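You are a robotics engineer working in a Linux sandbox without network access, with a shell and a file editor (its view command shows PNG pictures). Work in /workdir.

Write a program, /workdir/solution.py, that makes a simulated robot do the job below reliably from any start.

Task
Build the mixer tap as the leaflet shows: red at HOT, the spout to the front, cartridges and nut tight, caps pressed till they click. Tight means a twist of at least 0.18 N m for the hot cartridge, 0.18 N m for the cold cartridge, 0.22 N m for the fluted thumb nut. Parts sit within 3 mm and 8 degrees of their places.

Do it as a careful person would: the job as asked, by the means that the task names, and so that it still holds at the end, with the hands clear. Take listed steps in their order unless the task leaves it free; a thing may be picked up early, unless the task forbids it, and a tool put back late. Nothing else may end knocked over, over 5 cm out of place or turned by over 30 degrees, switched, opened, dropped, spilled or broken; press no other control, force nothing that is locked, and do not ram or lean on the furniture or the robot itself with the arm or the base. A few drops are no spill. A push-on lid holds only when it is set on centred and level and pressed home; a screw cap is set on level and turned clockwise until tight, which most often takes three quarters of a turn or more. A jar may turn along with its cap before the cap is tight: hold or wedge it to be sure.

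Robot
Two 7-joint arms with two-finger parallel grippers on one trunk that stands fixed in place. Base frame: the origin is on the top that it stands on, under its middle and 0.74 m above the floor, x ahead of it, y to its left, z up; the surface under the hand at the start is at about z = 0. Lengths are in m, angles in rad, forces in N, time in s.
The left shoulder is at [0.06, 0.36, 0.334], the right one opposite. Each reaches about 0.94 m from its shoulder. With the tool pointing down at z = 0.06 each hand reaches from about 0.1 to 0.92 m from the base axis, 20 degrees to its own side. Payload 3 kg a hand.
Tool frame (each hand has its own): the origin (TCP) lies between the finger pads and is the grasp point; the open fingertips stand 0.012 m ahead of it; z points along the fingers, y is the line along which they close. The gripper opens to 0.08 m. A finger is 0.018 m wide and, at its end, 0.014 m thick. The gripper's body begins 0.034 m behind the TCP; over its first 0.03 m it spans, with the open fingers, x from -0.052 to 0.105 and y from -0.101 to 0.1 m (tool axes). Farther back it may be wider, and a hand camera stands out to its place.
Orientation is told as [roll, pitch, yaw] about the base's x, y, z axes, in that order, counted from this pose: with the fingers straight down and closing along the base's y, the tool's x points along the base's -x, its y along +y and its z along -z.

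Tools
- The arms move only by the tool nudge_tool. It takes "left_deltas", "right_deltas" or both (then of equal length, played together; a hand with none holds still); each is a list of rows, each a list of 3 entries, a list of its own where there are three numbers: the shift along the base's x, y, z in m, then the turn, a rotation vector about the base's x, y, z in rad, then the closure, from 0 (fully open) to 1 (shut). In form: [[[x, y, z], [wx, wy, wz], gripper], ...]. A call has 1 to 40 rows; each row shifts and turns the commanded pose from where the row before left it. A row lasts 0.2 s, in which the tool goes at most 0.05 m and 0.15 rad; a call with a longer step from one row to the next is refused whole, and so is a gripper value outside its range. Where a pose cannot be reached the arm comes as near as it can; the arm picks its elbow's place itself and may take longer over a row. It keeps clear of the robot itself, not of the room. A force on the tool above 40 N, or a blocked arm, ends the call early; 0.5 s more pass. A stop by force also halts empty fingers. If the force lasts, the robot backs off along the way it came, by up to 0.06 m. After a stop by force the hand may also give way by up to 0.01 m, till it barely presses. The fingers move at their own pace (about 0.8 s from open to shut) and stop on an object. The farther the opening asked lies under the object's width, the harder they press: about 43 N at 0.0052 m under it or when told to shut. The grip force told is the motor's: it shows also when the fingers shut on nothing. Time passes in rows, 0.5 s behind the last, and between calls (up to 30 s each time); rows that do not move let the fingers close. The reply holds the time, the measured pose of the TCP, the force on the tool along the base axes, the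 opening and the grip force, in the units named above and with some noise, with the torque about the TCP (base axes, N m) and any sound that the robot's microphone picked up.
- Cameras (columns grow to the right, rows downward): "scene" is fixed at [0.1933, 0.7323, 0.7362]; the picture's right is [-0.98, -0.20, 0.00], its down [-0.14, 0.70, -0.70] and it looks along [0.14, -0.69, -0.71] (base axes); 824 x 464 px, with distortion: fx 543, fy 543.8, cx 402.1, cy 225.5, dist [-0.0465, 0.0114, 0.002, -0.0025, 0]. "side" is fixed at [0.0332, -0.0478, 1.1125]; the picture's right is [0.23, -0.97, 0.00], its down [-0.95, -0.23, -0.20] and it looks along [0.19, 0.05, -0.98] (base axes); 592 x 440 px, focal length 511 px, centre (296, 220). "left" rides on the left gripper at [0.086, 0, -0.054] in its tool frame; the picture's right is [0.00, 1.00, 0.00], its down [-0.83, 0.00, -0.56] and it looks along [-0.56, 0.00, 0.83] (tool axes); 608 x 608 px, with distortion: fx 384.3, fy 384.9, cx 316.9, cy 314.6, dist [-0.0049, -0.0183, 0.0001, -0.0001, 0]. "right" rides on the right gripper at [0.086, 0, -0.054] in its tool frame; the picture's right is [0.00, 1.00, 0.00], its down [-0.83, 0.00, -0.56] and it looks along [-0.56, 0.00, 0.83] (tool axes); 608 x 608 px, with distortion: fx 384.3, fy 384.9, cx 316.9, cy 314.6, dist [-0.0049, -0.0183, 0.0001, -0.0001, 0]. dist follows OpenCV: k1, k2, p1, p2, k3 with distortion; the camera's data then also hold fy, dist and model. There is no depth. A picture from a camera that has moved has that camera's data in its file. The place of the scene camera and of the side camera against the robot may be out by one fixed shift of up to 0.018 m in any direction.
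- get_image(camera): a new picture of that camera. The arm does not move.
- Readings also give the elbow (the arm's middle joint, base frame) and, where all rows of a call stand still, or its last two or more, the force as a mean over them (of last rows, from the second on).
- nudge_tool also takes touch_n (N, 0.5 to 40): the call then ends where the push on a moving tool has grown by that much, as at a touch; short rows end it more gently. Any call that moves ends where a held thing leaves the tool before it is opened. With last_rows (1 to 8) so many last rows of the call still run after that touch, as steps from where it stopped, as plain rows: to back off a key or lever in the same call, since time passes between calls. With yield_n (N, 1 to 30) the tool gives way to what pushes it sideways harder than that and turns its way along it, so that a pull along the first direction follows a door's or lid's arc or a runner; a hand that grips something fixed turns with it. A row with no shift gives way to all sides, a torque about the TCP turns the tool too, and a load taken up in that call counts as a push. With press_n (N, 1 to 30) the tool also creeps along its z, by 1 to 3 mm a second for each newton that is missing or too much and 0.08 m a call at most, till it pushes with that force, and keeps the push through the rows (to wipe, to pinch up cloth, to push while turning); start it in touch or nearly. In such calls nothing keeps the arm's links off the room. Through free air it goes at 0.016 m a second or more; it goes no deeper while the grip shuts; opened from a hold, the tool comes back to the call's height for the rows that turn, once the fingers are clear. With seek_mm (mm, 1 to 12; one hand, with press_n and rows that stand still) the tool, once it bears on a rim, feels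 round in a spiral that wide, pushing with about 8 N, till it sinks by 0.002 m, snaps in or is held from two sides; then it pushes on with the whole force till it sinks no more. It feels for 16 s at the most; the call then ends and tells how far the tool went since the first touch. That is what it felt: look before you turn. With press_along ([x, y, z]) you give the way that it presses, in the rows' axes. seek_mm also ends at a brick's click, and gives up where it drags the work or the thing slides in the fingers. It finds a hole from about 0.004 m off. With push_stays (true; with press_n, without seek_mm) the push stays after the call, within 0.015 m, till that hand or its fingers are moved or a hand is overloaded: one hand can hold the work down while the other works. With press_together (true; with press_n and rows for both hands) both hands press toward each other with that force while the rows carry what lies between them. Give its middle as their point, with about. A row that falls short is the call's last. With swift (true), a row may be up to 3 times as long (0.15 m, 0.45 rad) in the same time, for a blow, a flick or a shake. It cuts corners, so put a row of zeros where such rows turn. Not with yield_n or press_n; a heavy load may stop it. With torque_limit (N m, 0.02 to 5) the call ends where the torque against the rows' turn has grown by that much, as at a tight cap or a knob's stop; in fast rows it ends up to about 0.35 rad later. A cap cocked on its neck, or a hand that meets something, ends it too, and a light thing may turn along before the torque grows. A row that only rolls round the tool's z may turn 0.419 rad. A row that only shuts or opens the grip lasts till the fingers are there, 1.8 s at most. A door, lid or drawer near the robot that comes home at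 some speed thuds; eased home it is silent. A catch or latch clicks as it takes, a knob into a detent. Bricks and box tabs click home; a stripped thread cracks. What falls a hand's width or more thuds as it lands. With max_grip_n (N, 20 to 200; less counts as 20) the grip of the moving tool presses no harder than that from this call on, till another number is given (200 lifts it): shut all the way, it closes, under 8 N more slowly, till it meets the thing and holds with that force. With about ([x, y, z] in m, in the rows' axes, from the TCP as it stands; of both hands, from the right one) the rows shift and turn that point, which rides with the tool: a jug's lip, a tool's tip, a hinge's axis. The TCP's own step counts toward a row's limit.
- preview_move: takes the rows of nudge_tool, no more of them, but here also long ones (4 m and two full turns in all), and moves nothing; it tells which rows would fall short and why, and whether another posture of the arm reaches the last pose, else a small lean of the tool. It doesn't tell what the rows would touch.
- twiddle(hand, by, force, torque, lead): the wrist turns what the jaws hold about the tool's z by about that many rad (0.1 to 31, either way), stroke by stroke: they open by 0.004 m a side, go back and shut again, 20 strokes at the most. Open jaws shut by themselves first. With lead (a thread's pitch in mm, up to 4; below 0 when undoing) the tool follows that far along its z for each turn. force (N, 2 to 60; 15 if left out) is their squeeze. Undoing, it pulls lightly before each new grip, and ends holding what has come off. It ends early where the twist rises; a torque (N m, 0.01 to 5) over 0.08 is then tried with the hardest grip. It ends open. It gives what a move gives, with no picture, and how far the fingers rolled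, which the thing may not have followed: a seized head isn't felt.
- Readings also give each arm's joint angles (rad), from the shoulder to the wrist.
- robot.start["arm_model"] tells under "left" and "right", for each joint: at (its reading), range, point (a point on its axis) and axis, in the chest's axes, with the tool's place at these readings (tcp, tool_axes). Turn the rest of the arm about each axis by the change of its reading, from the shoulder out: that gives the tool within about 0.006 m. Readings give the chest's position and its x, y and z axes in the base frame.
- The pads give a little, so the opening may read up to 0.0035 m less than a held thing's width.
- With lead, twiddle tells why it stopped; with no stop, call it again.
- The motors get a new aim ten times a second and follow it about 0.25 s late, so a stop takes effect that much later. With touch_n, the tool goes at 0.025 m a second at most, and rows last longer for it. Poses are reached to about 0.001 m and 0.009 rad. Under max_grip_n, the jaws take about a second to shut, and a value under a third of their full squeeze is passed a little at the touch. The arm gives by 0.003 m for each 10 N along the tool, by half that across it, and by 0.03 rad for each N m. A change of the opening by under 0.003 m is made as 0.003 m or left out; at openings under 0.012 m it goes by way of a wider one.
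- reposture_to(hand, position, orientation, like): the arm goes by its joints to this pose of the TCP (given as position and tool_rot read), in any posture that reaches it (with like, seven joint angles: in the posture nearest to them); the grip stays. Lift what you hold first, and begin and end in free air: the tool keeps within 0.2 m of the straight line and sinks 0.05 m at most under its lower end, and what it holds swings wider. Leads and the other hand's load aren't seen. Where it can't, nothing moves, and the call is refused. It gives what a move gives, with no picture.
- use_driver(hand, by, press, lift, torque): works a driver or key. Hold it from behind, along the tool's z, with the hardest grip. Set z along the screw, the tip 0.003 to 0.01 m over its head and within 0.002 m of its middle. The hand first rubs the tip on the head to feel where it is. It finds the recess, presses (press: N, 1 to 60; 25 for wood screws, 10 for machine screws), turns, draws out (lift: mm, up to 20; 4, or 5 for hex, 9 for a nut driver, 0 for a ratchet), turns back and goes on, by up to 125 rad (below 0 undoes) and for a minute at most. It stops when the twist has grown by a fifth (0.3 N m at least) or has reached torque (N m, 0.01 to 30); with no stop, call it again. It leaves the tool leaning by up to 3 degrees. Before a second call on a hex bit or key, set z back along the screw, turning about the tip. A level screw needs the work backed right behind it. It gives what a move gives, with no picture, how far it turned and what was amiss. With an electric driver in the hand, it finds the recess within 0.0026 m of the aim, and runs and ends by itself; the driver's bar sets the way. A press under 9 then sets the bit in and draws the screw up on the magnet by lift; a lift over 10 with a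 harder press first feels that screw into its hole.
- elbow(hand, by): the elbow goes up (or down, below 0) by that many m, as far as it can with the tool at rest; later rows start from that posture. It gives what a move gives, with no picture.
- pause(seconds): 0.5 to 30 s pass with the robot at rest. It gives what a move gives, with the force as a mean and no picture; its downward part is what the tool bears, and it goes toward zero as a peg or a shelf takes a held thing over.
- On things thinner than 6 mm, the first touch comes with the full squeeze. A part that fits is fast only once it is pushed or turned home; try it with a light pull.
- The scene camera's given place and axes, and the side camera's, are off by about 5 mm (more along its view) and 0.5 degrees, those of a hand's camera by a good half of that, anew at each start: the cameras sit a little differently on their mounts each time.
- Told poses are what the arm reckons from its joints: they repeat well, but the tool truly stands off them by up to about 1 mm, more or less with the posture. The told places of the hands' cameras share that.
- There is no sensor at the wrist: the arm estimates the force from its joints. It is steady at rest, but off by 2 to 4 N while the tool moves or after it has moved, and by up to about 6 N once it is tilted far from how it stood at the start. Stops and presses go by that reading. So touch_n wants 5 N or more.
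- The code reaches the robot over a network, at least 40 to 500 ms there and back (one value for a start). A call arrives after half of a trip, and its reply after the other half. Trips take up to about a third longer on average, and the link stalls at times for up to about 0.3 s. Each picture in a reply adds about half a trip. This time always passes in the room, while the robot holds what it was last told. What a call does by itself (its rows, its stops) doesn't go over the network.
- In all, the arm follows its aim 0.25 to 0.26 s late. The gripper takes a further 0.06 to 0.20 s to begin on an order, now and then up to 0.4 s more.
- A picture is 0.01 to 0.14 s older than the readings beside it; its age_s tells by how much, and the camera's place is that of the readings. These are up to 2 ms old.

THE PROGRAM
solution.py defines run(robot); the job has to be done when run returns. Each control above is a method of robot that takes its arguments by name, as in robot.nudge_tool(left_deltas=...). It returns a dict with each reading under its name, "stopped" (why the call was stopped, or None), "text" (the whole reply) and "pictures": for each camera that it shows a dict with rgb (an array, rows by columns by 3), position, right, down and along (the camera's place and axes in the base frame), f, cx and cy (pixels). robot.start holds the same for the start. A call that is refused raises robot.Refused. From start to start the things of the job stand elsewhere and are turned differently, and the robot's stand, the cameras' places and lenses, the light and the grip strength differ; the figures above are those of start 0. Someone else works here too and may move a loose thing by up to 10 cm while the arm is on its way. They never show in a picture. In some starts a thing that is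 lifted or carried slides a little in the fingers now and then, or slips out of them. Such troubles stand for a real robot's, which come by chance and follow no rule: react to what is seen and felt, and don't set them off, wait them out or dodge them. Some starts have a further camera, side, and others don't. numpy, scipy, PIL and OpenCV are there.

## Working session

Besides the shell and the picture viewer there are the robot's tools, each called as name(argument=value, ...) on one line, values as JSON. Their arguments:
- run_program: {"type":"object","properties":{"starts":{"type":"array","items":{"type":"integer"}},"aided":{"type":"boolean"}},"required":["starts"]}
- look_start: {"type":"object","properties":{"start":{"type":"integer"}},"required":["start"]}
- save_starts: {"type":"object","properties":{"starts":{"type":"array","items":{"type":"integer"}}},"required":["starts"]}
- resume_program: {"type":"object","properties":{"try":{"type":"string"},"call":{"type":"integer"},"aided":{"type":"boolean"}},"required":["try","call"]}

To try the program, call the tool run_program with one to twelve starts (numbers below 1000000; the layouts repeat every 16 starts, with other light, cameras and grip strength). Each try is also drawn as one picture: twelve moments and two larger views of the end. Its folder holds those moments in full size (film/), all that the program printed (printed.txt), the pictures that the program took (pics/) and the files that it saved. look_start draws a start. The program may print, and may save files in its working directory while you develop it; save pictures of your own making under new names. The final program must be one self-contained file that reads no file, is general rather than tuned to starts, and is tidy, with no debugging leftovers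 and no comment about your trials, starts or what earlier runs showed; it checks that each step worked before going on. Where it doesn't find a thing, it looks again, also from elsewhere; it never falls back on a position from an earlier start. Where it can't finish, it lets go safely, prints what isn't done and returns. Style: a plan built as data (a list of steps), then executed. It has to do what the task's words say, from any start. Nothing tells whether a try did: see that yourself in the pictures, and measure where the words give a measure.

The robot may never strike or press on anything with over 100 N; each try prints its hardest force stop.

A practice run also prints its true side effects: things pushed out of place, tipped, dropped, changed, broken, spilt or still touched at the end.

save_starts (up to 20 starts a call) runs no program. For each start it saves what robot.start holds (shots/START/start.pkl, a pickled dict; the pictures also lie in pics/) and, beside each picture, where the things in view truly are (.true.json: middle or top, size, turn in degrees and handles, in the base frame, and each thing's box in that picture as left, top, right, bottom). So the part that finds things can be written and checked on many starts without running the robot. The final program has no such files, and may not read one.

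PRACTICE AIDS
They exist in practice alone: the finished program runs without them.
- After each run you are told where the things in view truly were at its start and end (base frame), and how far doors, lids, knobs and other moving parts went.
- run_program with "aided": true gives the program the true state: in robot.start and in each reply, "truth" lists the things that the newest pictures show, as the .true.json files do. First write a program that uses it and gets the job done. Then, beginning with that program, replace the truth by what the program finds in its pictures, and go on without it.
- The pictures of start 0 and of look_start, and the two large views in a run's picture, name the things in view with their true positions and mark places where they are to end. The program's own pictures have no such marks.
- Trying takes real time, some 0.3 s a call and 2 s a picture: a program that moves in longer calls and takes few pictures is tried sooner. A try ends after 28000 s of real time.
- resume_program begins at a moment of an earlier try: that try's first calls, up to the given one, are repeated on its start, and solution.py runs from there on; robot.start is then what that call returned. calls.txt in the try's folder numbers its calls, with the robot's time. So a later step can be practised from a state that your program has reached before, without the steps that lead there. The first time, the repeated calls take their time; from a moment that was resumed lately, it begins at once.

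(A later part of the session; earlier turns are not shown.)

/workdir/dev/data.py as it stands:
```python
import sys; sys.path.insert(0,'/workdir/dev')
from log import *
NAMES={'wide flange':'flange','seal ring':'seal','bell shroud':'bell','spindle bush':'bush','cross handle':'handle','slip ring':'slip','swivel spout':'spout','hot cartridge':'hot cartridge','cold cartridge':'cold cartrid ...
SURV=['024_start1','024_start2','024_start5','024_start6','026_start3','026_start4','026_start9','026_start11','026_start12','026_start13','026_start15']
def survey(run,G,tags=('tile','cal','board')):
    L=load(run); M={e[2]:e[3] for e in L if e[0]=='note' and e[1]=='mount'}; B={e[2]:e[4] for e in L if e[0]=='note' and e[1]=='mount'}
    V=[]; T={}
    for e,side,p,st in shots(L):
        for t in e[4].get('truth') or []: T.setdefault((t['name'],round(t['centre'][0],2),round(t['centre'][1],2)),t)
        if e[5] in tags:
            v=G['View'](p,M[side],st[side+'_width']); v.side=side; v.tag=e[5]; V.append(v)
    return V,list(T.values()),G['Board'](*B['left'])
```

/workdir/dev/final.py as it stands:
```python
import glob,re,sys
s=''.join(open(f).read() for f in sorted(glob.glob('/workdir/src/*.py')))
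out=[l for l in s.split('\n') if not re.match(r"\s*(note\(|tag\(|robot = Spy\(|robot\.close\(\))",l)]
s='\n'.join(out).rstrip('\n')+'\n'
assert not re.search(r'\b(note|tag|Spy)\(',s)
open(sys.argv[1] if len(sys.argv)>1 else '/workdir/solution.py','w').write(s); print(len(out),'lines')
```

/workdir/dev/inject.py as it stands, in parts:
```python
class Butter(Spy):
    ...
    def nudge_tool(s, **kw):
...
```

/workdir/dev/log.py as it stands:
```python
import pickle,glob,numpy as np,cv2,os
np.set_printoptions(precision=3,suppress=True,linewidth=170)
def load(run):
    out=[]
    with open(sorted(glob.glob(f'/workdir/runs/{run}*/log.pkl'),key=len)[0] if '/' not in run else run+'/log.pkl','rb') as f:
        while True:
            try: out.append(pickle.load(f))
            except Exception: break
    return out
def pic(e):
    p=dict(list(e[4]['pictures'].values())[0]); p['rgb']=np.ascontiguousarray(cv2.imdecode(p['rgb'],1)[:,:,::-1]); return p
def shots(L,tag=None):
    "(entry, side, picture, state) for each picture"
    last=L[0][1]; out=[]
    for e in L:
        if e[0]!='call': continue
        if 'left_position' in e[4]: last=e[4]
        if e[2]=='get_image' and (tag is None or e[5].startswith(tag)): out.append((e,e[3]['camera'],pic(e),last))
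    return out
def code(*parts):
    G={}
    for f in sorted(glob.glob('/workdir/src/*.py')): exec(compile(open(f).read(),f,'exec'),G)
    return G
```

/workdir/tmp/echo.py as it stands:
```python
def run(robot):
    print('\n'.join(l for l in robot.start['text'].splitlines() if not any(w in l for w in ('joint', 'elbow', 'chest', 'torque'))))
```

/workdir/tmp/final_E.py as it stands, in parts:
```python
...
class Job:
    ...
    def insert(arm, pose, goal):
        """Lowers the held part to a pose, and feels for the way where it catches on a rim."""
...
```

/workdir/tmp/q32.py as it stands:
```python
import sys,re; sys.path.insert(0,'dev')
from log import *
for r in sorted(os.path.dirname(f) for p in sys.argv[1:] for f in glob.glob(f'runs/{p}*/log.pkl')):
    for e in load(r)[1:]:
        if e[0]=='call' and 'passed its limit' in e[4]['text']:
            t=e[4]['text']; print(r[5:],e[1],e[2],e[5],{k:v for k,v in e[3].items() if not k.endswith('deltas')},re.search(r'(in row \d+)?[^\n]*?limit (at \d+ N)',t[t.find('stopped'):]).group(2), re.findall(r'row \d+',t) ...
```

```bash
cd /workdir && awk 'NR>1 && $1>=354 && $1<=570 {printf "%s%s%.1f ", $1,substr($4,1,1),$2-t} {t=$2}' runs/077_start171/calls.txt; echo; python tmp/q32.py 07 2>&1 | cut -c1-120 | while read r n rest; do d=$(ls -d runs/$r); echo "$r $n $rest :: $(awk -v n=$n 'NR>1 && $1>=n-2 && $1<=n+3 {printf "%s%s%.1f ", $1,substr($4,1,1),$2-t} {t=$2}' $d/calls.txt)"; done | cut -c1-200
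```

```text
354n0.8 355r4.9 356n2.0 357r3.4 358p0.0 359n4.3 360g0.1 361n1.0 362n2.2 363n1.2 364p0.3 365n4.2 366n2.7 367n1.9 368n1.2 369n1.0 370g0.0 371n0.9 372n0.8 373n1.4 374r4.1 375p0.1 376n1.0 377n2.7 378n2.4 379n2.4 380n2.4 381n1.6 382n0.7 383n1.2 384n0.8 385n2.6 386r2.8 387p0.1 388n4.2 389g0.1 390n1.0 391n2.2 392n1.2 393p0.6 394n4.4 395n1.8 396n1.8 397n1.0 398n1.0 399g0.1 400n0.8 401n0.8 402n1.4 403r3.9 404p0.1 405n1.0 406n3.5 407n2.4 408n1.5 409n0.8 410n1.2 411n0.8 412n4.4 413r4.9 414p0.1 415n4.1 416g0.1 417n1.0 418n2.2 419n1.2 420n1.9 421n1.2 422r2.2 423p0.1 424n1.2 425n1.8 426n1.5 427n1.9 428n1.2 429g0.0 430n0.9 431n0.8 432n1.4 433r1.4 434p0.0 435n1.0 436n3.2 437n2.4 438n2.4 439n2.4 440n2.3 441n1.6 442n0.8 443n1.2 444n0.8 445n3.2 446r1.6 447p0.1 448n3.3 449g0.1 450n1.1 451n2.2 452n1.2 453p0.6 454n5.0 455n3.5 456n4.0 457n1.0 458n1.4 459g0.0 460n0.9 461n0.8 462n1.3 463r2.9 464p0.1 465n3.4 466g0.1 467n1.1 468n2.2 469n1.2 470p0.3 471n1.5 472n1.8 473r2.0 474g0.0 475r3.5 476g0.1 477r5.8 478g0.1 479r7.3 480g0.1 481r3.2 482g0.1 483r5.6 484g0.1 485n3.0 486r3.5 487p0.1 488n3.4 489g0.1 490n1.1 491n2.2 492n1.2 493p0.3 494n5.0 495n4.7 496n2.9 497n1.0 498n1.2 499g0.1 500n0.8 501n0.8 502n4.3 503r2.2 504r1.4 505p0.1 506n3.2 507g0.1 508n1.0 509n2.2 510n1.2 511p0.4 512n5.0 513n1.9 514n1.0 515n1.2 516n0.8 517r1.8 518g0.1 519r3.4 520g0.1 521r5.7 522g0.1 523r6.5 524g0.1 525r3.3 526g0.1 527r5.3 528g0.1 529r4.2 530g0.1 531r2.6 532g0.1 533r4.7 534g0.1 535r4.0 536g0.1 537r2.3 538g0.0 539r3.8 540g0.1 541r6.8 542g0.1 543r3.3 544g0.0 545r5.4 546g0.1 547n2.5 548r2.0 549p0.1 550n2.0 551n4.3 552n1.2 553g0.1 554n0.8 555n0.8 556r4.6 557n1.2 558r4.8 559p0.1 560n4.1 561g0.1 562n1.0 563n2.2 564n1.5 565p0.7 566n4.2 567n2.1 568n1.0 569n1.0 570g0.0 
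070_start135 211 nudge_tool insert cold cartridge {'touch_n': 6} at 40 N ['row 7'] [] :: 209p0.7 210n5.1 211n2.1 212n1.3 213n1.1 214n1.2 
070_start135 436 nudge_tool insert slip ring {'press_n': 10, 'seek_mm': 4, 'press_along': [0, 0, -1]} at 40 N ['row 3'] :: 434n3.1 435n1.6 436n5.6 437n1.1 438n1.5 439g0.2 
070_start139 356 nudge_tool press handle {'press_n': 2} at 40 N ['row 5'] [] :: 354n2.5 355n2.6 356n1.7 357n1.0 358n1.4 359n0.9 
070_start147 356 nudge_tool press handle {'press_n': 2} at 40 N ['row 5'] [] :: 354n2.4 355n2.4 356n1.6 357n0.8 358n1.2 359n0.8 
070_start147 387 nudge_tool press handle {'press_n': 2} at 40 N ['row 2'] [] :: 385n2.3 386n2.4 387n1.0 388n0.8 389n1.2 390n0.8 
072_start149 464 nudge_tool insert blue cap {'max_grip_n': 200} at 40 N ['row 1'] [] :: 462n2.4 463n1.9 464n1.7 465n1.4 466g0.3 467n1.2 
072_start151 160 nudge_tool insert seal {'press_n': 10, 'seek_mm': 4, 'press_along': [0, 0, -1]} at 40 N ['row 3'] [] :: 158n1.9 159n1.7 160n5.0 161n1.2 162n1.2 163n1.4 
072_start151 432 nudge_tool carry seal {} at 44 N ['row 3'] [] :: 430n2.0 431p0.7 432n1.2 433p1.2 434n1.3 435p1.2 
072_start151 434 nudge_tool carry seal {} at 47 N ['row 3'] [] :: 432n1.2 433p1.2 434n1.3 435p1.2 436n7.6 437n1.6 
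072_start152 409 nudge_tool press handle {'press_n': 2} at 40 N ['row 5'] [] :: 407n2.5 408n2.1 409n0.8 410n1.3 411n0.8 412r3.8 
072_start154 450 nudge_tool press handle {'press_n': 24} at 40 N ['row 3'] [] :: 448n2.5 449n2.5 450n1.3 451n2.5 452n1.8 453n1.0 
072_start155 426 nudge_tool press handle {'press_n': 2} at 40 N ['row 3'] [] :: 424n2.4 425n2.4 426n1.4 427n0.8 428n1.2 429n0.8 
072_start157 380 nudge_tool press handle {} at 40 N ['row 1'] [] :: 378n2.5 379n1.7 380n0.8 381n1.2 382n0.9 383n2.5 
072_start158 368 nudge_tool press handle {'press_n': 2} at 40 N ['row 5'] [] :: 366n2.8 367n2.6 368n2.0 369n1.1 370n1.7 371n1.1 
072_start159 206 nudge_tool insert cold cartridge {'touch_n': 6} at 40 N ['row 7'] [] :: 204p0.6 205n3.7 206n2.0 207n1.3 208n1.0 209n1.0 
072_start159 330 nudge_tool press handle {'press_n': 2} at 40 N ['row 5'] [] :: 328n2.4 329n2.4 330n1.7 331n0.9 332n1.2 333n0.9 
```

```bash
cd /workdir && cat > solution.py <<'EOF'
def show(r):
    print(r['time_s'], r['right_position'], r['right_force'], r['right_width'], r['left_width'], [l for l in r['text'].splitlines() if 'stop' in l or 'heard' in l])
def run(robot):
    show(robot.start)
    row=[[0,0,0],[0,0,0],1-13/80]
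    show(robot.nudge_tool(right_deltas=[row]*9, press_n=30))
    show(robot.nudge_tool(right_deltas=[row]*5, press_n=2))
EOF
```

```text
(no output)
```

resume_program(try="075_start171", call=388)

```text
start 171: the program ran to its end; ended at 818 s after 2 calls; force stops 0; side effects: mx handle0 is still touched; mx handle1 is still touched; picture: runs/081_start171/film.png
truly, at the start (base frame, m): wide flange middle [0.451, 0.05, 0.005], turned -172.0 degrees; seal ring middle [0.345, 0.17, 0.027], turned -97.0 degrees; bell shroud middle [0.532, 0.045, 0.022], turned -122.0 degrees; spindle bush middle [0.267, 0.075, 0.006], turned -112.0 degrees; cross handle middle [0.141, 0.162, 0.007], turned -108.0 degrees; slip ring middle [0.332, 0.063, 0.027], turned -97.0 degrees; wide flange middle [0.488, -0.039, 0.005], turned -177.0 degrees; seal ring middle [0.181, -0.249, 0.027], turned -82.0 degrees; bell shroud middle [0.204, -0.167, 0.022], turned 125.0 degrees; spindle bush middle [0.189, -0.436, 0.006], turned 29.0 degrees; cross handle middle [0.5, -0.341, 0.007], turned -113.0 degrees; slip ring middle [0.195, -0.356, 0.027], turned -82.0 degrees; swivel spout middle [0.226, -0.054, 0.023], turned 46.0 degrees; hot cartridge middle [0.338, 0.116, 0.034], turned -97.0 degrees; index cap middle [0.5, 0.159, 0.006], turned -93.0 degrees; cold cartridge middle [0.188, -0.303, 0.034], turned -82.0 degrees
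truly, at the end (base frame, m): wide flange middle [0.369, -0.208, 0.029], turned -172.0 degrees; bell shroud middle [0.37, -0.052, 0.056], turned -162.0 degrees; spindle bush middle [0.37, -0.052, 0.083], turned -133.0 degrees; cross handle middle [0.45, 0.368, 0.641], turned -51.0 degrees; slip ring middle [0.332, 0.063, 0.027], turned -97.0 degrees; wide flange middle [0.369, -0.052, 0.029], turned -177.0 degrees; bell shroud middle [0.369, -0.208, 0.055], turned 145.0 degrees; spindle bush middle [0.37, -0.208, 0.083], turned 90.0 degrees; cross handle middle [0.371, -0.207, 0.084], turned -89.0 degrees; slip ring middle [0.195, -0.356, 0.027], turned -82.0 degrees; swivel spout middle [0.226, -0.054, 0.023], turned 46.0 degrees; hot cartridge middle [0.37, -0.052, 0.069], turned -95.0 degrees; index cap middle [0.5, 0.159, 0.006], turned -93.0 degrees; cold cartridge middle [0.37, -0.208, 0.069], turned -114.0 degrees; index cap middle [0.315, -0.447, 0.006], turned -139.0 degrees; fluted thumb nut middle [0.356, -0.305, 0.01], turned -99.0 degrees
814.0 [0.3708, -0.2066, 0.1029] [0.1, 3.0, 23.0] 0.0129 0.0254 []
816.4 [0.371, -0.2065, 0.1029] [-2.2, 2.7, 31.6] 0.0129 0.0254 []
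818.0 [0.3703, -0.2069, 0.1029] [5.5, 1.2, 3.4] 0.0129 0.0254 []
```

```bash
cd /workdir && cp tmp/final_E.py solution.py
```

```text
(no output)
```

```bash
cd /workdir && cp tmp/echo.py solution.py
```

```text
(no output)
```

resume_program(try="075_start171", call=412)

```text
start 171: the program ran to its end; ended at 854 s after 0 calls; force stops 0; side effects: mx handle0 is still touched; picture: runs/082_start171/film.png
truly, at the start (base frame, m): wide flange middle [0.451, 0.05, 0.005], turned -172.0 degrees; seal ring middle [0.345, 0.17, 0.027], turned -97.0 degrees; bell shroud middle [0.532, 0.045, 0.022], turned -122.0 degrees; spindle bush middle [0.267, 0.075, 0.006], turned -112.0 degrees; cross handle middle [0.141, 0.162, 0.007], turned -108.0 degrees; slip ring middle [0.332, 0.063, 0.027], turned -97.0 degrees; wide flange middle [0.488, -0.039, 0.005], turned -177.0 degrees; seal ring middle [0.181, -0.249, 0.027], turned -82.0 degrees; bell shroud middle [0.204, -0.167, 0.022], turned 125.0 degrees; spindle bush middle [0.189, -0.436, 0.006], turned 29.0 degrees; cross handle middle [0.5, -0.341, 0.007], turned -113.0 degrees; slip ring middle [0.195, -0.356, 0.027], turned -82.0 degrees; swivel spout middle [0.226, -0.054, 0.023], turned 46.0 degrees; hot cartridge middle [0.338, 0.116, 0.034], turned -97.0 degrees; index cap middle [0.5, 0.159, 0.006], turned -93.0 degrees; cold cartridge middle [0.188, -0.303, 0.034], turned -82.0 degrees
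truly, at the end (base frame, m): wide flange middle [0.369, -0.208, 0.029], turned -172.0 degrees; bell shroud middle [0.37, -0.052, 0.056], turned -162.0 degrees; spindle bush middle [0.37, -0.052, 0.083], turned -132.0 degrees; cross handle middle [0.449, 0.368, 0.641], turned -49.0 degrees; slip ring middle [0.332, 0.063, 0.027], turned -97.0 degrees; wide flange middle [0.369, -0.052, 0.029], turned -176.0 degrees; bell shroud middle [0.369, -0.208, 0.056], turned 146.0 degrees; spindle bush middle [0.37, -0.208, 0.083], turned 90.0 degrees; cross handle middle [0.37, -0.208, 0.084], turned -90.0 degrees; slip ring middle [0.195, -0.356, 0.027], turned -82.0 degrees; swivel spout middle [0.226, -0.054, 0.023], turned 46.0 degrees; hot cartridge middle [0.37, -0.052, 0.069], turned -95.0 degrees; index cap middle [0.37, -0.052, 0.099], turned -73.0 degrees; cold cartridge middle [0.37, -0.208, 0.069], turned -114.0 degrees; index cap middle [0.315, -0.447, 0.006], turned -139.0 degrees; fluted thumb nut middle [0.356, -0.305, 0.01], turned -99.0 degrees
every row is in reach
```

```bash
cd /workdir && cp tmp/final_E.py solution.py && cat > tmp/q67.py <<'EOF'
import sys,glob,os; sys.path.insert(0,'/workdir/dev'); sys.path.insert(0,'/workdir')
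from data import *
runs=[os.path.basename(d) for d in sorted(glob.glob('/workdir/runs/0[67]*')) if os.path.exists(d+'/log.pkl')]
for run in runs:
    cur=[]; last=None
    for e in load(run)[1:]:
        if e[0]=='call' and e[2]=='nudge_tool': last=e
        if e[0]=='note' and e[1]=='press' and e[2]=='handle':
            s='left' if 'left_deltas' in last[3] else 'right'
            f=last[4][s+'_force']; cur.append(f"{e[5]}:{e[3]*1000:.1f}({np.hypot(*f[:2]):.0f},{f[2]:.0f})"+('!' if 'passed its' in last[4]['text'] else ''))
        elif e[0]=='note' and e[1]=='step' and cur:
            if len(cur)>3: print(run,*cur)
            cur=[]
EOF
python tmp/q67.py
```

```text
060_start115 10:85.5(0,9) 17:85.4(3,17) 24:81.4(7,22) 30:77.1(1,0)!
063_start64 10:85.3(2,12) 17:82.1(3,18) 24:81.8(5,23) 30:77.0(5,31)
063_start75 10:86.0(0,9) 17:85.5(4,17) 24:81.6(4,23) 30:77.2(7,28)
070_start139 10:85.9(2,9) 17:85.8(1,18) 24:78.8(3,21) 30:77.3(7,30)
070_start146 10:86.0(3,9) 17:85.7(5,18) 24:81.5(7,23) 30:76.9(10,31)
072_start148 10:86.2(1,10) 17:86.1(1,17) 24:78.6(2,20) 30:77.4(4,29)
072_start149 10:85.8(4,10) 17:85.4(6,17) 24:80.0(8,22) 30:77.1(14,31)
072_start154 10:83.4(0,10) 17:82.1(3,17) 24:78.5(1,1)! 30:78.0(13,31)
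```

```bash
cd /workdir && python dev/final.py && cmp solution.py tmp/final_E.py && echo identical && grep -n -i -E "open\(|pickle|imwrite|truth|debug|todo|start [0-9]|earlier run|sleep" solution.py; grep -n "print(" solution.py; sed -n 1,22p solution.py
```

```text
2624 lines
identical
544:    def footprint(self, yaw):
1703:            hold = Hold(kind, foot, lean, twist, across, kind.footprint(twist) @ attitude(0, lean) + foot, by_spokes)
2163:            covered = {yaw: foot + kind.footprint(yaw) for yaw in np.arange(18) * np.pi / 9}
2618:            print(f'While trying to {step}: {trouble}.')
2623:    print(f'Not done: {"; ".join(map(str, PLAN[number:]))}.' if number < len(PLAN) else 'The tap is built.')
"""Builds the mixer tap on its board, part by part, in the leaflet's order."""
import re
from collections import Counter
from contextlib import suppress
from copy import copy
from dataclasses import dataclass, field, replace
from functools import cached_property, lru_cache
from itertools import chain, islice, product, takewhile
from typing import Callable

import cv2
import numpy as np
from numpy.linalg import norm
from scipy.ndimage import maximum_filter
from scipy.optimize import least_squares
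from scipy.spatial.transform import Rotation

MM = 0.001
UP = np.array([0.0, 0.0, 1.0])
FINGERS_DOWN = np.diag([-1.0, 1.0, -1.0])

# The robot
```

run_program(starts=[189,190,191,194,199,200,201,202,203,208])

```text
start 189: the program ran to its end; ended at 1215 s after 539 calls; force stops 0; side effects: none; picture: runs/083_start189/film.png
truly, at the start (base frame, m): wide flange middle [0.52, -0.066, 0.005], turned -106.0 degrees; seal ring middle [0.091, 0.139, 0.027], turned -61.0 degrees; bell shroud middle [0.114, -0.074, 0.022], turned 33.0 degrees; spindle bush middle [0.417, 0.056, 0.006], turned -101.0 degrees; cross handle middle [0.358, 0.128, 0.007], turned -23.0 degrees; slip ring middle [0.143, 0.044, 0.027], turned -61.0 degrees; wide flange middle [0.378, -0.597, 0.005], turned -1.0 degrees; seal ring middle [0.247, -0.35, 0.027], turned -121.0 degrees; bell shroud middle [0.112, -0.159, 0.022], turned 53.0 degrees; spindle bush middle [0.461, -0.127, 0.006], turned 143.0 degrees; cross handle middle [0.526, -0.167, 0.007], turned 168.0 degrees; slip ring middle [0.192, -0.443, 0.027], turned -121.0 degrees; swivel spout middle [0.235, -0.042, 0.023], turned 5.0 degrees; hot cartridge middle [0.117, 0.092, 0.034], turned -61.0 degrees; index cap middle [0.365, 0.059, 0.006], turned -93.0 degrees; cold cartridge middle [0.22, -0.396, 0.034], turned -121.0 degrees
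truly, at the end (base frame, m): wide flange middle [0.37, -0.052, 0.029], turned -106.0 degrees; bell shroud middle [0.369, -0.052, 0.056], turned 14.0 degrees; cross handle middle [0.37, -0.053, 0.084], turned -1.0 degrees; slip ring middle [0.369, -0.13, 0.043], turned -19.0 degrees; wide flange middle [0.369, -0.208, 0.029], turned 60.0 degrees; seal ring middle [0.37, -0.052, 0.049], turned -103.0 degrees; bell shroud middle [0.37, -0.208, 0.056], turned -26.0 degrees; cross handle middle [0.37, -0.208, 0.084], turned -180.0 degrees; slip ring middle [0.37, -0.13, 0.079], turned -84.0 degrees; swivel spout middle [0.32, -0.132, 0.068], turned -88.0 degrees; hot cartridge middle [0.37, -0.052, 0.069], turned -97.0 degrees; index cap middle [0.37, -0.052, 0.098], turned -89.0 degrees; cold cartridge middle [0.37, -0.208, 0.069], turned -116.0 degrees; index cap middle [0.37, -0.208, 0.098], turned -40.0 degrees; fluted thumb nut middle [0.37, -0.13, 0.092], turned 168.0 degrees
The tap is built.

start 190: the program ran to its end; ended at 1287 s after 544 calls; force stops 1, the hardest at 40 N; side effects: none; picture: runs/083_start190/film.png
truly, at the start (base frame, m): wide flange middle [0.111, 0.19, 0.005], turned -9.0 degrees; seal ring middle [0.254, 0.228, 0.027], turned -87.0 degrees; bell shroud middle [0.128, -0.138, 0.022], turned 107.0 degrees; spindle bush middle [0.353, 0.273, 0.006], turned -100.0 degrees; cross handle middle [0.504, -0.074, 0.007], turned 67.0 degrees; slip ring middle [0.26, 0.12, 0.027], turned -87.0 degrees; wide flange middle [0.443, -0.544, 0.005], turned -131.0 degrees; seal ring middle [0.255, -0.295, 0.027], turned -75.0 degrees; bell shroud middle [0.484, -0.218, 0.022], turned -11.0 degrees; spindle bush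 middle [0.142, -0.204, 0.006], turned -54.0 degrees; cross handle middle [0.383, -0.376, 0.007], turned -72.0 degrees; slip ring middle [0.282, -0.399, 0.027], turned -75.0 degrees; swivel spout middle [0.244, -0.104, 0.023], turned -5.0 degrees; hot cartridge middle [0.257, 0.174, 0.034], turned -87.0 degrees; index cap middle [0.485, 0.133, 0.006], turned 83.0 degrees; cold cartridge middle [0.269, -0.347, 0.034], turned -75.0 degrees
truly, at the end (base frame, m): wide flange middle [0.369, -0.052, 0.029], turned 100.0 degrees; seal ring middle [0.37, -0.208, 0.049], turned -140.0 degrees; bell shroud middle [0.369, -0.209, 0.056], turned 47.0 degrees; spindle bush middle [0.37, -0.208, 0.083], turned -140.0 degrees; cross handle middle [0.37, -0.052, 0.084], turned 89.0 degrees; slip ring middle [0.37, -0.13, 0.043], turned 178.0 degrees; wide flange middle [0.369, -0.208, 0.029], turned -90.0 degrees; seal ring middle [0.37, -0.052, 0.049], turned -81.0 degrees; bell shroud middle [0.369, -0.052, 0.056], turned -31.0 degrees; spindle bush middle [0.37, -0.052, 0.083], turned -115.0 degrees; cross handle middle [0.37, -0.208, 0.084], turned -90.0 degrees; slip ring middle [0.371, -0.13, 0.079], turned -25.0 degrees; swivel spout middle [0.32, -0.132, 0.068], turned -89.0 degrees; hot cartridge middle [0.37, -0.052, 0.069], turned -116.0 degrees; index cap middle [0.37, -0.052, 0.098], turned 100.0 degrees; cold cartridge middle [0.37, -0.208, 0.069], turned -71.0 degrees
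While trying to set the flange on the hot seat: the flange slipped out of the left hand.
The tap is built.

start 191: the program ran to its end; ended at 1349 s after 560 calls; force stops 0; side effects: none; picture: runs/083_start191/film.png
truly, at the start (base frame, m): wide flange middle [0.494, 0.064, 0.005], turned -15.0 degrees; seal ring middle [0.262, 0.457, 0.027], turned -84.0 degrees; bell shroud middle [0.104, 0.235, 0.022], turned -35.0 degrees; spindle bush middle [0.366, 0.354, 0.006], turned 43.0 degrees; cross handle middle [0.496, 0.167, 0.007], turned -168.0 degrees; slip ring middle [0.274, 0.35, 0.027], turned -84.0 degrees; wide flange middle [0.302, -0.409, 0.005], turned -165.0 degrees; seal ring middle [0.351, -0.12, 0.027], turned -92.0 degrees; bell shroud middle [0.269, -0.258, 0.022], turned 87.0 degrees; spindle bush middle [0.171, -0.179, 0.006], turned -92.0 degrees; cross handle middle [0.502, -0.058, 0.007], turned -6.0 degrees; slip ring middle [0.348, -0.228, 0.027], turned -92.0 degrees; swivel spout middle [0.228, 0.142, 0.023], turned 128.0 degrees; hot cartridge middle [0.268, 0.403, 0.034], turned -84.0 degrees; index cap middle [0.41, 0.389, 0.006], turned -72.0 degrees; cold cartridge middle [0.35, -0.174, 0.034], turned -92.0 degrees
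truly, at the end (base frame, m): wide flange middle [0.369, 0.148, 0.029], turned -12.0 degrees; seal ring middle [0.37, -0.008, 0.049], turned 180.0 degrees; bell shroud middle [0.37, 0.149, 0.056], turned 25.0 degrees; spindle bush middle [0.37, 0.148, 0.083], turned 2.0 degrees; cross handle middle [0.37, 0.147, 0.084], turned 179.0 degrees; slip ring middle [0.369, 0.07, 0.043], turned -81.0 degrees; wide flange middle [0.369, -0.008, 0.029], turned 55.0 degrees; seal ring middle [0.37, 0.148, 0.049], turned -60.0 degrees; bell shroud middle [0.369, -0.008, 0.056], turned 106.0 degrees; spindle bush middle [0.37, -0.008, 0.083], turned -149.0 degrees; cross handle middle [0.37, -0.007, 0.084], turned 1.0 degrees; slip ring middle [0.37, 0.07, 0.079], turned -64.0 degrees; swivel spout middle [0.32, 0.07, 0.068], turned -91.0 degrees; hot cartridge middle [0.37, 0.148, 0.069], turned -58.0 degrees; index cap middle [0.37, 0.148, 0.098], turned 13.0 degrees; cold cartridge middle [0.37, -0.008, 0.069], turned -38.0 degrees
While trying to set the flange on the hot seat: the flange slipped out of the left hand.
While trying to set the spout on the middle seat: the spout slipped out of the right hand.
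The tap is built.

start 194: the program ran to its end; ended at 1368 s after 577 calls; force stops 1, the hardest at 40 N; side effects: none; picture: runs/083_start194/film.png
truly, at the start (base frame, m): wide flange middle [0.484, 0.1, 0.005], turned 91.0 degrees; seal ring middle [0.148, 0.223, 0.027], turned -76.0 degrees; bell shroud middle [0.382, 0.192, 0.022], turned -78.0 degrees; spindle bush middle [0.433, 0.367, 0.006], turned -112.0 degrees; cross handle middle [0.321, 0.318, 0.007], turned 42.0 degrees; slip ring middle [0.174, 0.118, 0.027], turned -76.0 degrees; wide flange middle [0.039, -0.156, 0.005], turned -95.0 degrees; seal ring middle [0.359, -0.318, 0.027], turned -100.0 degrees; bell shroud middle [0.514, 0.021, 0.022], turned 45.0 degrees; spindle bush middle [0.26, -0.383, 0.006], turned -67.0 degrees; cross handle middle [0.421, -0.235, 0.007], turned -103.0 degrees; slip ring middle [0.341, -0.424, 0.027], turned -100.0 degrees; swivel spout middle [0.266, -0.036, 0.023], turned 8.0 degrees; hot cartridge middle [0.161, 0.171, 0.034], turned -76.0 degrees; index cap middle [0.309, 0.175, 0.006], turned -96.0 degrees; cold cartridge middle [0.35, -0.371, 0.034], turned -100.0 degrees
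truly, at the end (base frame, m): wide flange middle [0.37, 0.048, 0.029], turned 91.0 degrees; seal ring middle [0.37, -0.108, 0.049], turned -60.0 degrees; bell shroud middle [0.37, 0.047, 0.056], turned -97.0 degrees; spindle bush middle [0.37, 0.048, 0.083], turned -152.0 degrees; cross handle middle [0.369, 0.047, 0.084], turned 0.0 degrees; slip ring middle [0.369, -0.03, 0.043], turned -83.0 degrees; wide flange middle [0.37, -0.108, 0.029], turned -113.0 degrees; seal ring middle [0.37, 0.048, 0.049], turned -89.0 degrees; bell shroud middle [0.369, -0.109, 0.056], turned 25.0 degrees; spindle bush middle [0.37, -0.108, 0.083], turned -27.0 degrees; cross handle middle [0.37, -0.109, 0.084], turned -90.0 degrees; slip ring middle [0.371, -0.03, 0.079], turned -47.0 degrees; swivel spout middle [0.32, -0.032, 0.068], turned -89.0 degrees; hot cartridge middle [0.37, 0.048, 0.069], turned -39.0 degrees; index cap middle [0.37, 0.048, 0.098], turned -115.0 degrees; cold cartridge middle [0.37, -0.108, 0.069], turned -79.0 degrees
While trying to set the flange on the cold seat: the left arm finds no clear way.
While trying to set the flange on the cold seat: the left arm finds no clear way.
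While trying to set the seal on the hot seat: the right arm cannot reach down there.
While trying to set the seal on the hot seat: the right arm cannot reach down there.
While trying to set the seal on the hot seat: the right arm cannot reach down there.
While trying to set the seal on the hot seat: the right arm cannot reach down there.
While trying to set the seal on the hot seat: the right arm cannot reach down there.
While trying to set the seal on the hot seat: the left arm cannot reach down there.
While trying to set the seal on the hot seat: the left arm cannot reach down there.
While trying to set the seal on the cold seat: the right arm cannot reach down there.
While trying to set the seal on the cold seat: the right arm cannot reach down there.
While trying to set the seal on the cold seat: the right arm cannot reach down there.
While trying to set the seal on the cold seat: the right arm cannot reach down there.
While trying to set the seal on the cold seat: the right arm cannot reach down there.
While trying to set the seal on the cold seat: the left arm cannot reach down there.
While trying to set the seal on the cold seat: the left arm cannot reach down there.
While trying to set the bush on the cold seat: the bush is not where it was.
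The tap is built.

start 199: the program ran to its end; ended at 1320 s after 520 calls; force stops 0; side effects: none; picture: runs/083_start199/film.png
truly, at the start (base frame, m): wide flange middle [0.604, 0.269, 0.005], turned -113.0 degrees; seal ring middle [0.332, 0.317, 0.027], turned -101.0 degrees; bell shroud middle [0.474, 0.06, 0.022], turned 34.0 degrees; spindle bush middle [0.281, 0.388, 0.006], turned 38.0 degrees; cross handle middle [0.472, 0.183, 0.007], turned 170.0 degrees; slip ring middle [0.31, 0.211, 0.027], turned -101.0 degrees; wide flange middle [0.152, -0.026, 0.005], turned 122.0 degrees; seal ring middle [0.334, -0.294, 0.027], turned -83.0 degrees; bell shroud middle [0.459, -0.181, 0.022], turned 135.0 degrees; spindle bush middle [0.213, -0.186, 0.006], turned 87.0 degrees; cross handle middle [0.44, -0.296, 0.007], turned -113.0 degrees; slip ring middle [0.347, -0.401, 0.027], turned -83.0 degrees; swivel spout middle [0.281, -0.001, 0.023], turned -4.0 degrees; hot cartridge middle [0.321, 0.264, 0.034], turned -101.0 degrees; index cap middle [0.41, 0.291, 0.006], turned -101.0 degrees; cold cartridge middle [0.341, -0.348, 0.034], turned -83.0 degrees
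truly, at the end (base frame, m): wide flange middle [0.369, -0.108, 0.029], turned -153.0 degrees; seal ring middle [0.37, 0.048, 0.049], turned -87.0 degrees; bell shroud middle [0.369, 0.047, 0.056], turned -8.0 degrees; spindle bush middle [0.37, -0.108, 0.083], turned -22.0 degrees; cross handle middle [0.37, 0.047, 0.084], turned -90.0 degrees; slip ring middle [0.37, -0.03, 0.043], turned -139.0 degrees; wide flange middle [0.37, 0.049, 0.029], turned 142.0 degrees; seal ring middle [0.37, -0.108, 0.049], turned -79.0 degrees; bell shroud middle [0.37, -0.109, 0.056], turned 135.0 degrees; spindle bush middle [0.37, 0.048, 0.083], turned 64.0 degrees; cross handle middle [0.37, -0.109, 0.084], turned 180.0 degrees; slip ring middle [0.371, -0.03, 0.079], turned -45.0 degrees; swivel spout middle [0.32, -0.03, 0.068], turned -91.0 degrees; hot cartridge middle [0.37, 0.048, 0.069], turned -117.0 degrees; index cap middle [0.37, 0.048, 0.098], turned -138.0 degrees; cold cartridge middle [0.37, -0.108, 0.069], turned -77.0 degrees
The tap is built.

start 200: the program ran to its end; ended at 1546 s after 635 calls; force stops 1, the hardest at 40 N; side effects: none; picture: runs/083_start200/film.png
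truly, at the start (base frame, m): wide flange middle [0.49, 0.123, 0.005], turned -44.0 degrees; seal ring middle [0.191, 0.401, 0.027], turned -67.0 degrees; bell shroud middle [0.621, 0.4, 0.022], turned -36.0 degrees; spindle bush middle [0.375, 0.293, 0.006], turned -75.0 degrees; cross handle middle [0.217, 0.554, 0.007], turned -147.0 degrees; slip ring middle [0.234, 0.302, 0.027], turned -67.0 degrees; wide flange middle [0.482, 0.297, 0.005], turned 15.0 degrees; seal ring middle [0.167, -0.007, 0.027], turned -100.0 degrees; bell shroud middle [0.227, -0.288, 0.022], turned -129.0 degrees; spindle bush middle [0.382, -0.079, 0.006], turned 17.0 degrees; cross handle middle [0.495, -0.152, 0.007], turned -100.0 degrees; slip ring middle [0.148, -0.114, 0.027], turned -100.0 degrees; swivel spout middle [0.244, 0.172, 0.023], turned -7.0 degrees; hot cartridge middle [0.212, 0.352, 0.034], turned -67.0 degrees; index cap middle [0.477, 0.397, 0.006], turned 52.0 degrees; cold cartridge middle [0.158, -0.06, 0.034], turned -100.0 degrees
truly, at the end (base frame, m): wide flange middle [0.369, 0.197, 0.029], turned -45.0 degrees; seal ring middle [0.37, 0.198, 0.049], turned -102.0 degrees; bell shroud middle [0.369, 0.197, 0.056], turned -75.0 degrees; spindle bush middle [0.37, 0.198, 0.083], turned -92.0 degrees; cross handle middle [0.371, 0.042, 0.084], turned 89.0 degrees; slip ring middle [0.37, 0.12, 0.043], turned -44.0 degrees; wide flange middle [0.369, 0.042, 0.029], turned -123.0 degrees; seal ring middle [0.37, 0.042, 0.049], turned -101.0 degrees; bell shroud middle [0.37, 0.043, 0.056], turned -135.0 degrees; spindle bush middle [0.37, 0.042, 0.083], turned 27.0 degrees; cross handle middle [0.37, 0.199, 0.084], turned 0.0 degrees; slip ring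 middle [0.371, 0.119, 0.079], turned -126.0 degrees; swivel spout middle [0.32, 0.12, 0.068], turned -90.0 degrees; hot cartridge middle [0.37, 0.198, 0.069], turned -57.0 degrees; index cap middle [0.37, 0.198, 0.099], turned 35.0 degrees; index cap middle [0.37, 0.042, 0.098], turned -128.0 degrees
While trying to set the flange on the cold seat: the flange slipped out of the left hand.
While trying to set the bell on the cold seat: the bell slipped out of the left hand.
While trying to set the handle on the hot seat: the handle slipped out of the right hand.
While trying to set the handle on the cold seat: the handle slipped out of the left hand.
The tap is built.

start 201: the program ran to its end; ended at 1227 s after 522 calls; force stops 0; side effects: none; picture: runs/083_start201/film.png
truly, at the start (base frame, m): wide flange middle [0.38, 0.299, 0.005], turned 111.0 degrees; seal ring middle [0.252, 0.405, 0.027], turned -70.0 degrees; bell shroud middle [0.493, 0.202, 0.022], turned 119.0 degrees; spindle bush middle [0.478, 0.461, 0.006], turned -91.0 degrees; cross handle middle [0.053, 0.215, 0.007], turned -93.0 degrees; slip ring middle [0.289, 0.304, 0.027], turned -70.0 degrees; wide flange middle [0.158, 0.122, 0.005], turned -34.0 degrees; seal ring middle [0.277, -0.206, 0.027], turned -123.0 degrees; bell shroud middle [0.515, -0.243, 0.022], turned 115.0 degrees; spindle bush middle [0.469, -0.18, 0.006], turned 151.0 degrees; cross handle middle [0.489, -0.032, 0.007], turned -111.0 degrees; slip ring middle [0.218, -0.297, 0.027], turned -123.0 degrees; swivel spout middle [0.257, 0.152, 0.023], turned -7.0 degrees; hot cartridge middle [0.271, 0.355, 0.034], turned -70.0 degrees; index cap middle [0.445, 0.304, 0.006], turned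 -52.0 degrees; cold cartridge middle [0.248, -0.251, 0.034], turned -123.0 degrees
truly, at the end (base frame, m): wide flange middle [0.369, 0.148, 0.029], turned 111.0 degrees; seal ring middle [0.37, 0.148, 0.049], turned -141.0 degrees; bell shroud middle [0.369, 0.149, 0.056], turned 119.0 degrees; spindle bush middle [0.37, 0.148, 0.084], turned -152.0 degrees; cross handle middle [0.37, -0.009, 0.084], turned -89.0 degrees; slip ring middle [0.369, 0.07, 0.043], turned -121.0 degrees; wide flange middle [0.369, -0.008, 0.029], turned -15.0 degrees; seal ring middle [0.37, -0.008, 0.049], turned -81.0 degrees; bell shroud middle [0.369, -0.008, 0.056], turned 135.0 degrees; spindle bush middle [0.37, -0.008, 0.083], turned 171.0 degrees; cross handle middle [0.369, 0.149, 0.084], turned -91.0 degrees; slip ring middle [0.371, 0.07, 0.079], turned -145.0 degrees; swivel spout middle [0.32, 0.069, 0.068], turned -90.0 degrees; hot cartridge middle [0.37, 0.148, 0.069], turned -56.0 degrees; index cap middle [0.37, 0.148, 0.098], turned -151.0 degrees; cold cartridge middle [0.37, -0.008, 0.069], turned -97.0 degrees
While trying to set the blue cap on the cold seat: the jaws did not close on the blue cap as they should.
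The tap is built.

start 202: the program ran to its end; ended at 1417 s after 607 calls; force stops 1, the hardest at 40 N; side effects: none; picture: runs/083_start202/film.png
truly, at the start (base frame, m): wide flange middle [0.229, 0.339, 0.005], turned 174.0 degrees; seal ring middle [0.317, 0.31, 0.027], turned -74.0 degrees; bell shroud middle [0.23, 0.2, 0.022], turned 17.0 degrees; spindle bush middle [0.219, -0.057, 0.006], turned 94.0 degrees; cross handle middle [0.152, 0.062, 0.007], turned -163.0 degrees; slip ring middle [0.347, 0.206, 0.027], turned -74.0 degrees; wide flange middle [0.226, -0.486, 0.005], turned -173.0 degrees; seal ring middle [0.244, -0.258, 0.027], turned -97.0 degrees; bell shroud middle [0.168, -0.169, 0.022], turned -162.0 degrees; spindle bush middle [0.455, -0.385, 0.006], turned 38.0 degrees; cross handle middle [0.45, -0.198, 0.007], turned 111.0 degrees; slip ring middle [0.232, -0.365, 0.027], turned -97.0 degrees; swivel spout middle [0.24, 0.067, 0.023], turned -1.0 degrees; hot cartridge middle [0.332, 0.258, 0.034], turned -74.0 degrees; index cap middle [0.409, 0.228, 0.006], turned -35.0 degrees; cold cartridge middle [0.238, -0.311, 0.034], turned -97.0 degrees
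truly, at the end (base frame, m): wide flange middle [0.369, 0.048, 0.029], turned -126.0 degrees; seal ring middle [0.37, 0.048, 0.049], turned -101.0 degrees; bell shroud middle [0.369, 0.048, 0.056], turned -3.0 degrees; cross handle middle [0.371, 0.047, 0.084], turned -90.0 degrees; slip ring middle [0.369, -0.03, 0.043], turned -122.0 degrees; wide flange middle [0.369, -0.108, 0.029], turned -156.0 degrees; seal ring middle [0.37, -0.108, 0.049], turned -61.0 degrees; bell shroud middle [0.371, -0.108, 0.056], turned -150.0 degrees; spindle bush middle [0.369, -0.108, 0.083], turned 80.0 degrees; cross handle middle [0.37, -0.109, 0.084], turned 90.0 degrees; slip ring middle [0.371, -0.03, 0.079], turned -87.0 degrees; swivel spout middle [0.32, -0.03, 0.068], turned -90.0 degrees; hot cartridge middle [0.37, 0.048, 0.069], turned -57.0 degrees; index cap middle [0.37, 0.048, 0.098], turned -115.0 degrees; cold cartridge middle [0.37, -0.108, 0.069], turned -118.0 degrees; index cap middle [0.37, -0.108, 0.098], turned -112.0 degrees
While trying to set the flange on the cold seat: the flange slipped out of the right hand.
While trying to set the bell on the cold seat: the bell slipped out of the left hand.
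While trying to set the bush on the cold seat: the bush slipped out of the right hand.
The tap is built.

start 203: the program ran to its end; ended at 1259 s after 574 calls; force stops 2, the hardest at 45 N; side effects: none; picture: runs/083_start203/film.png
truly, at the start (base frame, m): wide flange middle [0.451, 0.05, 0.005], turned -172.0 degrees; seal ring middle [0.345, 0.17, 0.027], turned -97.0 degrees; bell shroud middle [0.532, 0.045, 0.022], turned -122.0 degrees; spindle bush middle [0.267, 0.075, 0.006], turned -112.0 degrees; cross handle middle [0.141, 0.162, 0.007], turned -108.0 degrees; slip ring middle [0.332, 0.063, 0.027], turned -97.0 degrees; wide flange middle [0.488, -0.039, 0.005], turned -177.0 degrees; seal ring middle [0.181, -0.249, 0.027], turned -82.0 degrees; bell shroud middle [0.204, -0.167, 0.022], turned 125.0 degrees; spindle bush middle [0.189, -0.436, 0.006], turned 29.0 degrees; cross handle middle [0.5, -0.341, 0.007], turned -113.0 degrees; slip ring middle [0.195, -0.356, 0.027], turned -82.0 degrees; swivel spout middle [0.226, -0.054, 0.023], turned 46.0 degrees; hot cartridge middle [0.338, 0.116, 0.034], turned -97.0 degrees; index cap middle [0.5, 0.159, 0.006], turned -93.0 degrees; cold cartridge middle [0.188, -0.303, 0.034], turned -82.0 degrees
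truly, at the end (base frame, m): wide flange middle [0.37, -0.207, 0.029], turned -172.0 degrees; seal ring middle [0.37, -0.052, 0.049], turned -120.0 degrees; bell shroud middle [0.369, -0.052, 0.056], turned -143.0 degrees; spindle bush middle [0.37, -0.052, 0.083], turned -134.0 degrees; cross handle middle [0.37, -0.052, 0.084], turned -90.0 degrees; slip ring middle [0.369, -0.13, 0.043], turned -143.0 degrees; wide flange middle [0.369, -0.052, 0.029], turned 124.0 degrees; seal ring middle [0.37, -0.208, 0.049], turned -102.0 degrees; bell shroud middle [0.37, -0.209, 0.056], turned 144.0 degrees; spindle bush middle [0.371, -0.208, 0.083], turned 88.0 degrees; cross handle middle [0.371, -0.208, 0.084], turned -90.0 degrees; slip ring middle [0.371, -0.13, 0.079], turned -64.0 degrees; swivel spout middle [0.32, -0.133, 0.068], turned -88.0 degrees; hot cartridge middle [0.37, -0.052, 0.069], turned -97.0 degrees; index cap middle [0.37, -0.052, 0.098], turned -132.0 degrees; cold cartridge middle [0.37, -0.208, 0.069], turned -117.0 degrees
While trying to set the bell on the hot seat: the bell is not where it was.
While trying to set the spout on the middle seat: the spout slipped out of the right hand.
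While trying to check that the spout has stayed at the front: the spout has turned along with the nut.
The tap is built.

start 208: the program ran to its end; ended at 1214 s after 549 calls; force stops 0; side effects: none; picture: runs/083_start208/film.png
truly, at the start (base frame, m): wide flange middle [0.416, 0.374, 0.005], turned -162.0 degrees; seal ring middle [0.239, 0.346, 0.027], turned -62.0 degrees; bell shroud middle [0.419, 0.202, 0.022], turned -146.0 degrees; spindle bush middle [0.091, 0.0, 0.006], turned 59.0 degrees; cross handle middle [0.122, 0.138, 0.007], turned 32.0 degrees; slip ring middle [0.289, 0.251, 0.027], turned -62.0 degrees; wide flange middle [0.325, -0.433, 0.005], turned 21.0 degrees; seal ring middle [0.17, -0.241, 0.027], turned -76.0 degrees; bell shroud middle [0.27, -0.125, 0.022], turned -177.0 degrees; spindle bush middle [0.291, -0.217, 0.006], turned -59.0 degrees; cross handle middle [0.456, 0.099, 0.007], turned -169.0 degrees; slip ring middle [0.196, -0.346, 0.027], turned -76.0 degrees; swivel spout middle [0.258, 0.068, 0.023], turned -168.0 degrees; hot cartridge middle [0.264, 0.299, 0.034], turned -62.0 degrees; index cap middle [0.46, 0.308, 0.006], turned -88.0 degrees; cold cartridge middle [0.183, -0.293, 0.034], turned -76.0 degrees
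truly, at the end (base frame, m): wide flange middle [0.369, 0.048, 0.029], turned 59.0 degrees; bell shroud middle [0.369, 0.048, 0.056], turned -127.0 degrees; cross handle middle [0.371, 0.047, 0.084], turned 1.0 degrees; slip ring middle [0.37, -0.03, 0.043], turned -162.0 degrees; wide flange middle [0.369, -0.108, 0.029], turned 81.0 degrees; bell shroud middle [0.369, -0.108, 0.056], turned -157.0 degrees; spindle bush middle [0.37, 0.048, 0.083], turned -59.0 degrees; cross handle middle [0.369, -0.108, 0.084], turned -180.0 degrees; slip ring middle [0.371, -0.03, 0.079], turned -61.0 degrees; swivel spout middle [0.32, -0.031, 0.068], turned -90.0 degrees; hot cartridge middle [0.37, 0.048, 0.069], turned 6.0 degrees; index cap middle [0.37, 0.048, 0.098], turned -68.0 degrees; cold cartridge middle [0.37, -0.108, 0.069], turned -137.0 degrees; index cap middle [0.37, -0.108, 0.098], turned -121.0 degrees; fluted thumb nut middle [0.37, -0.03, 0.092], turned -73.0 degrees
While trying to set the handle on the cold seat: the handle is not where it was.
The tap is built.
```

```bash
cd /workdir && cmp solution.py tmp/final_E.py && echo identical; cat runs/074_*/printed.txt runs/075_*/printed.txt runs/083_*/printed.txt | sed 's/.*: //' | sed -E 's/(flange|seal|bell|bush|handle|spout|nut|slip ring|(hot|cold) cartridge|(red|blue) cap)/X/g; s/(left|right)/S/' | sort | uniq -c | sort -rn; grep -l slipped runs/074_*/printed.txt runs/075_*/printed.txt runs/083_*/printed.txt | wc -l; python - <<'EOF'
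import cv2,numpy as np,glob,json
ims=[]
for d in sorted(glob.glob('runs/075_*')+glob.glob('runs/083_*')):
    f=sorted(glob.glob(d+'/pics/*.png'))[-1]
    im=cv2.resize(cv2.imread(f)[60:580,44:564],(210,210)); cv2.putText(im,d.split('start')[1],(4,18),0,0.6,(0,255,255),2); ims.append(im)
while len(ims)%6: ims.append(ims[0]*0)
cv2.imwrite('tmp/ends.png',np.vstack([np.hstack(ims[i:i+6]) for i in range(0,len(ims),6)]))
EOF
```

```text
identical
     36 the X slipped out of the S hand.
     34 The tap is built.
     30 the S arm cannot reach down there.
      7 the X is not where it was.
      6 the jaws did not close on the X as they should.
      4 the S arm finds no clear way.
      2 the hand met something on its way down to the X.
      2 the X has turned along with the X.
      2 the X does not go home.
      2 the X did not go onto its place.
      2 the S hand cannot bring the X to its place.
      1 the X lies otherwise than it seemed.
      1 the X does not sit as it should.
18
```

View /workdir/tmp/ends.png

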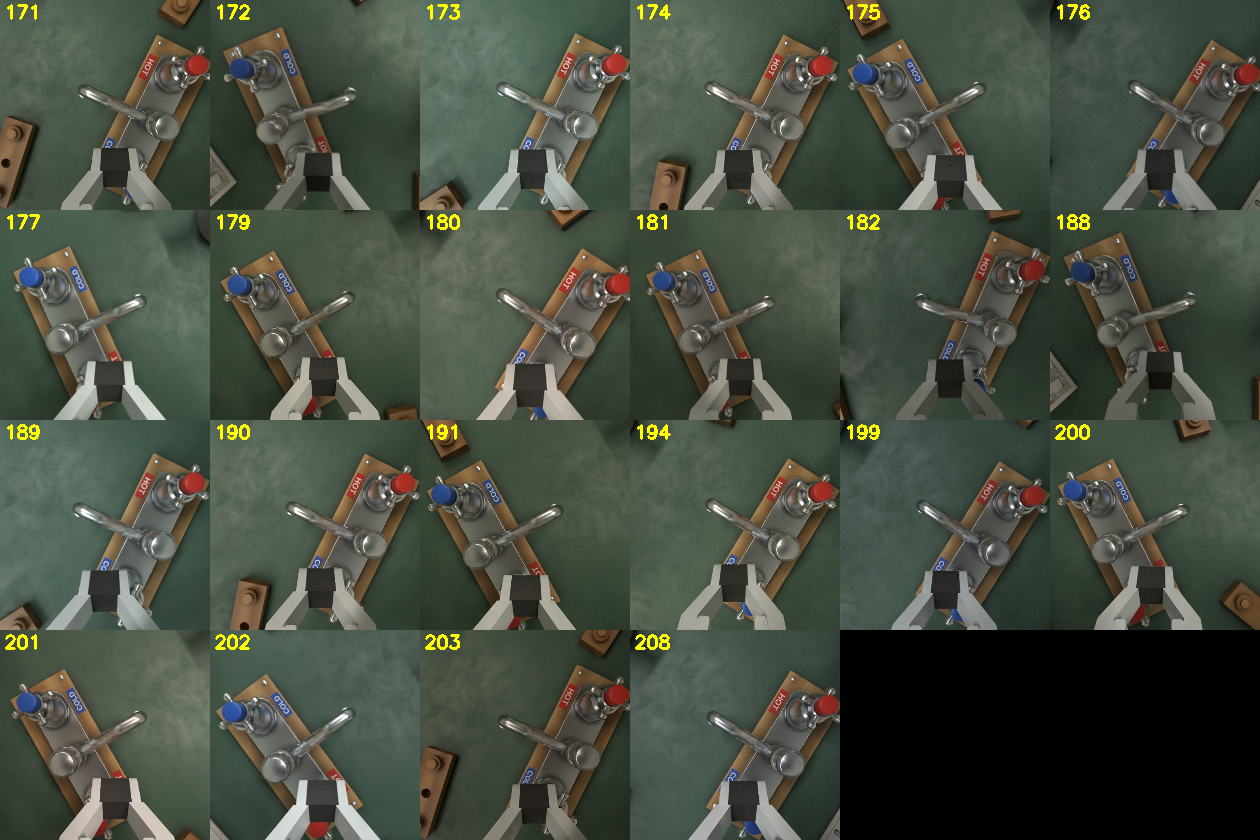

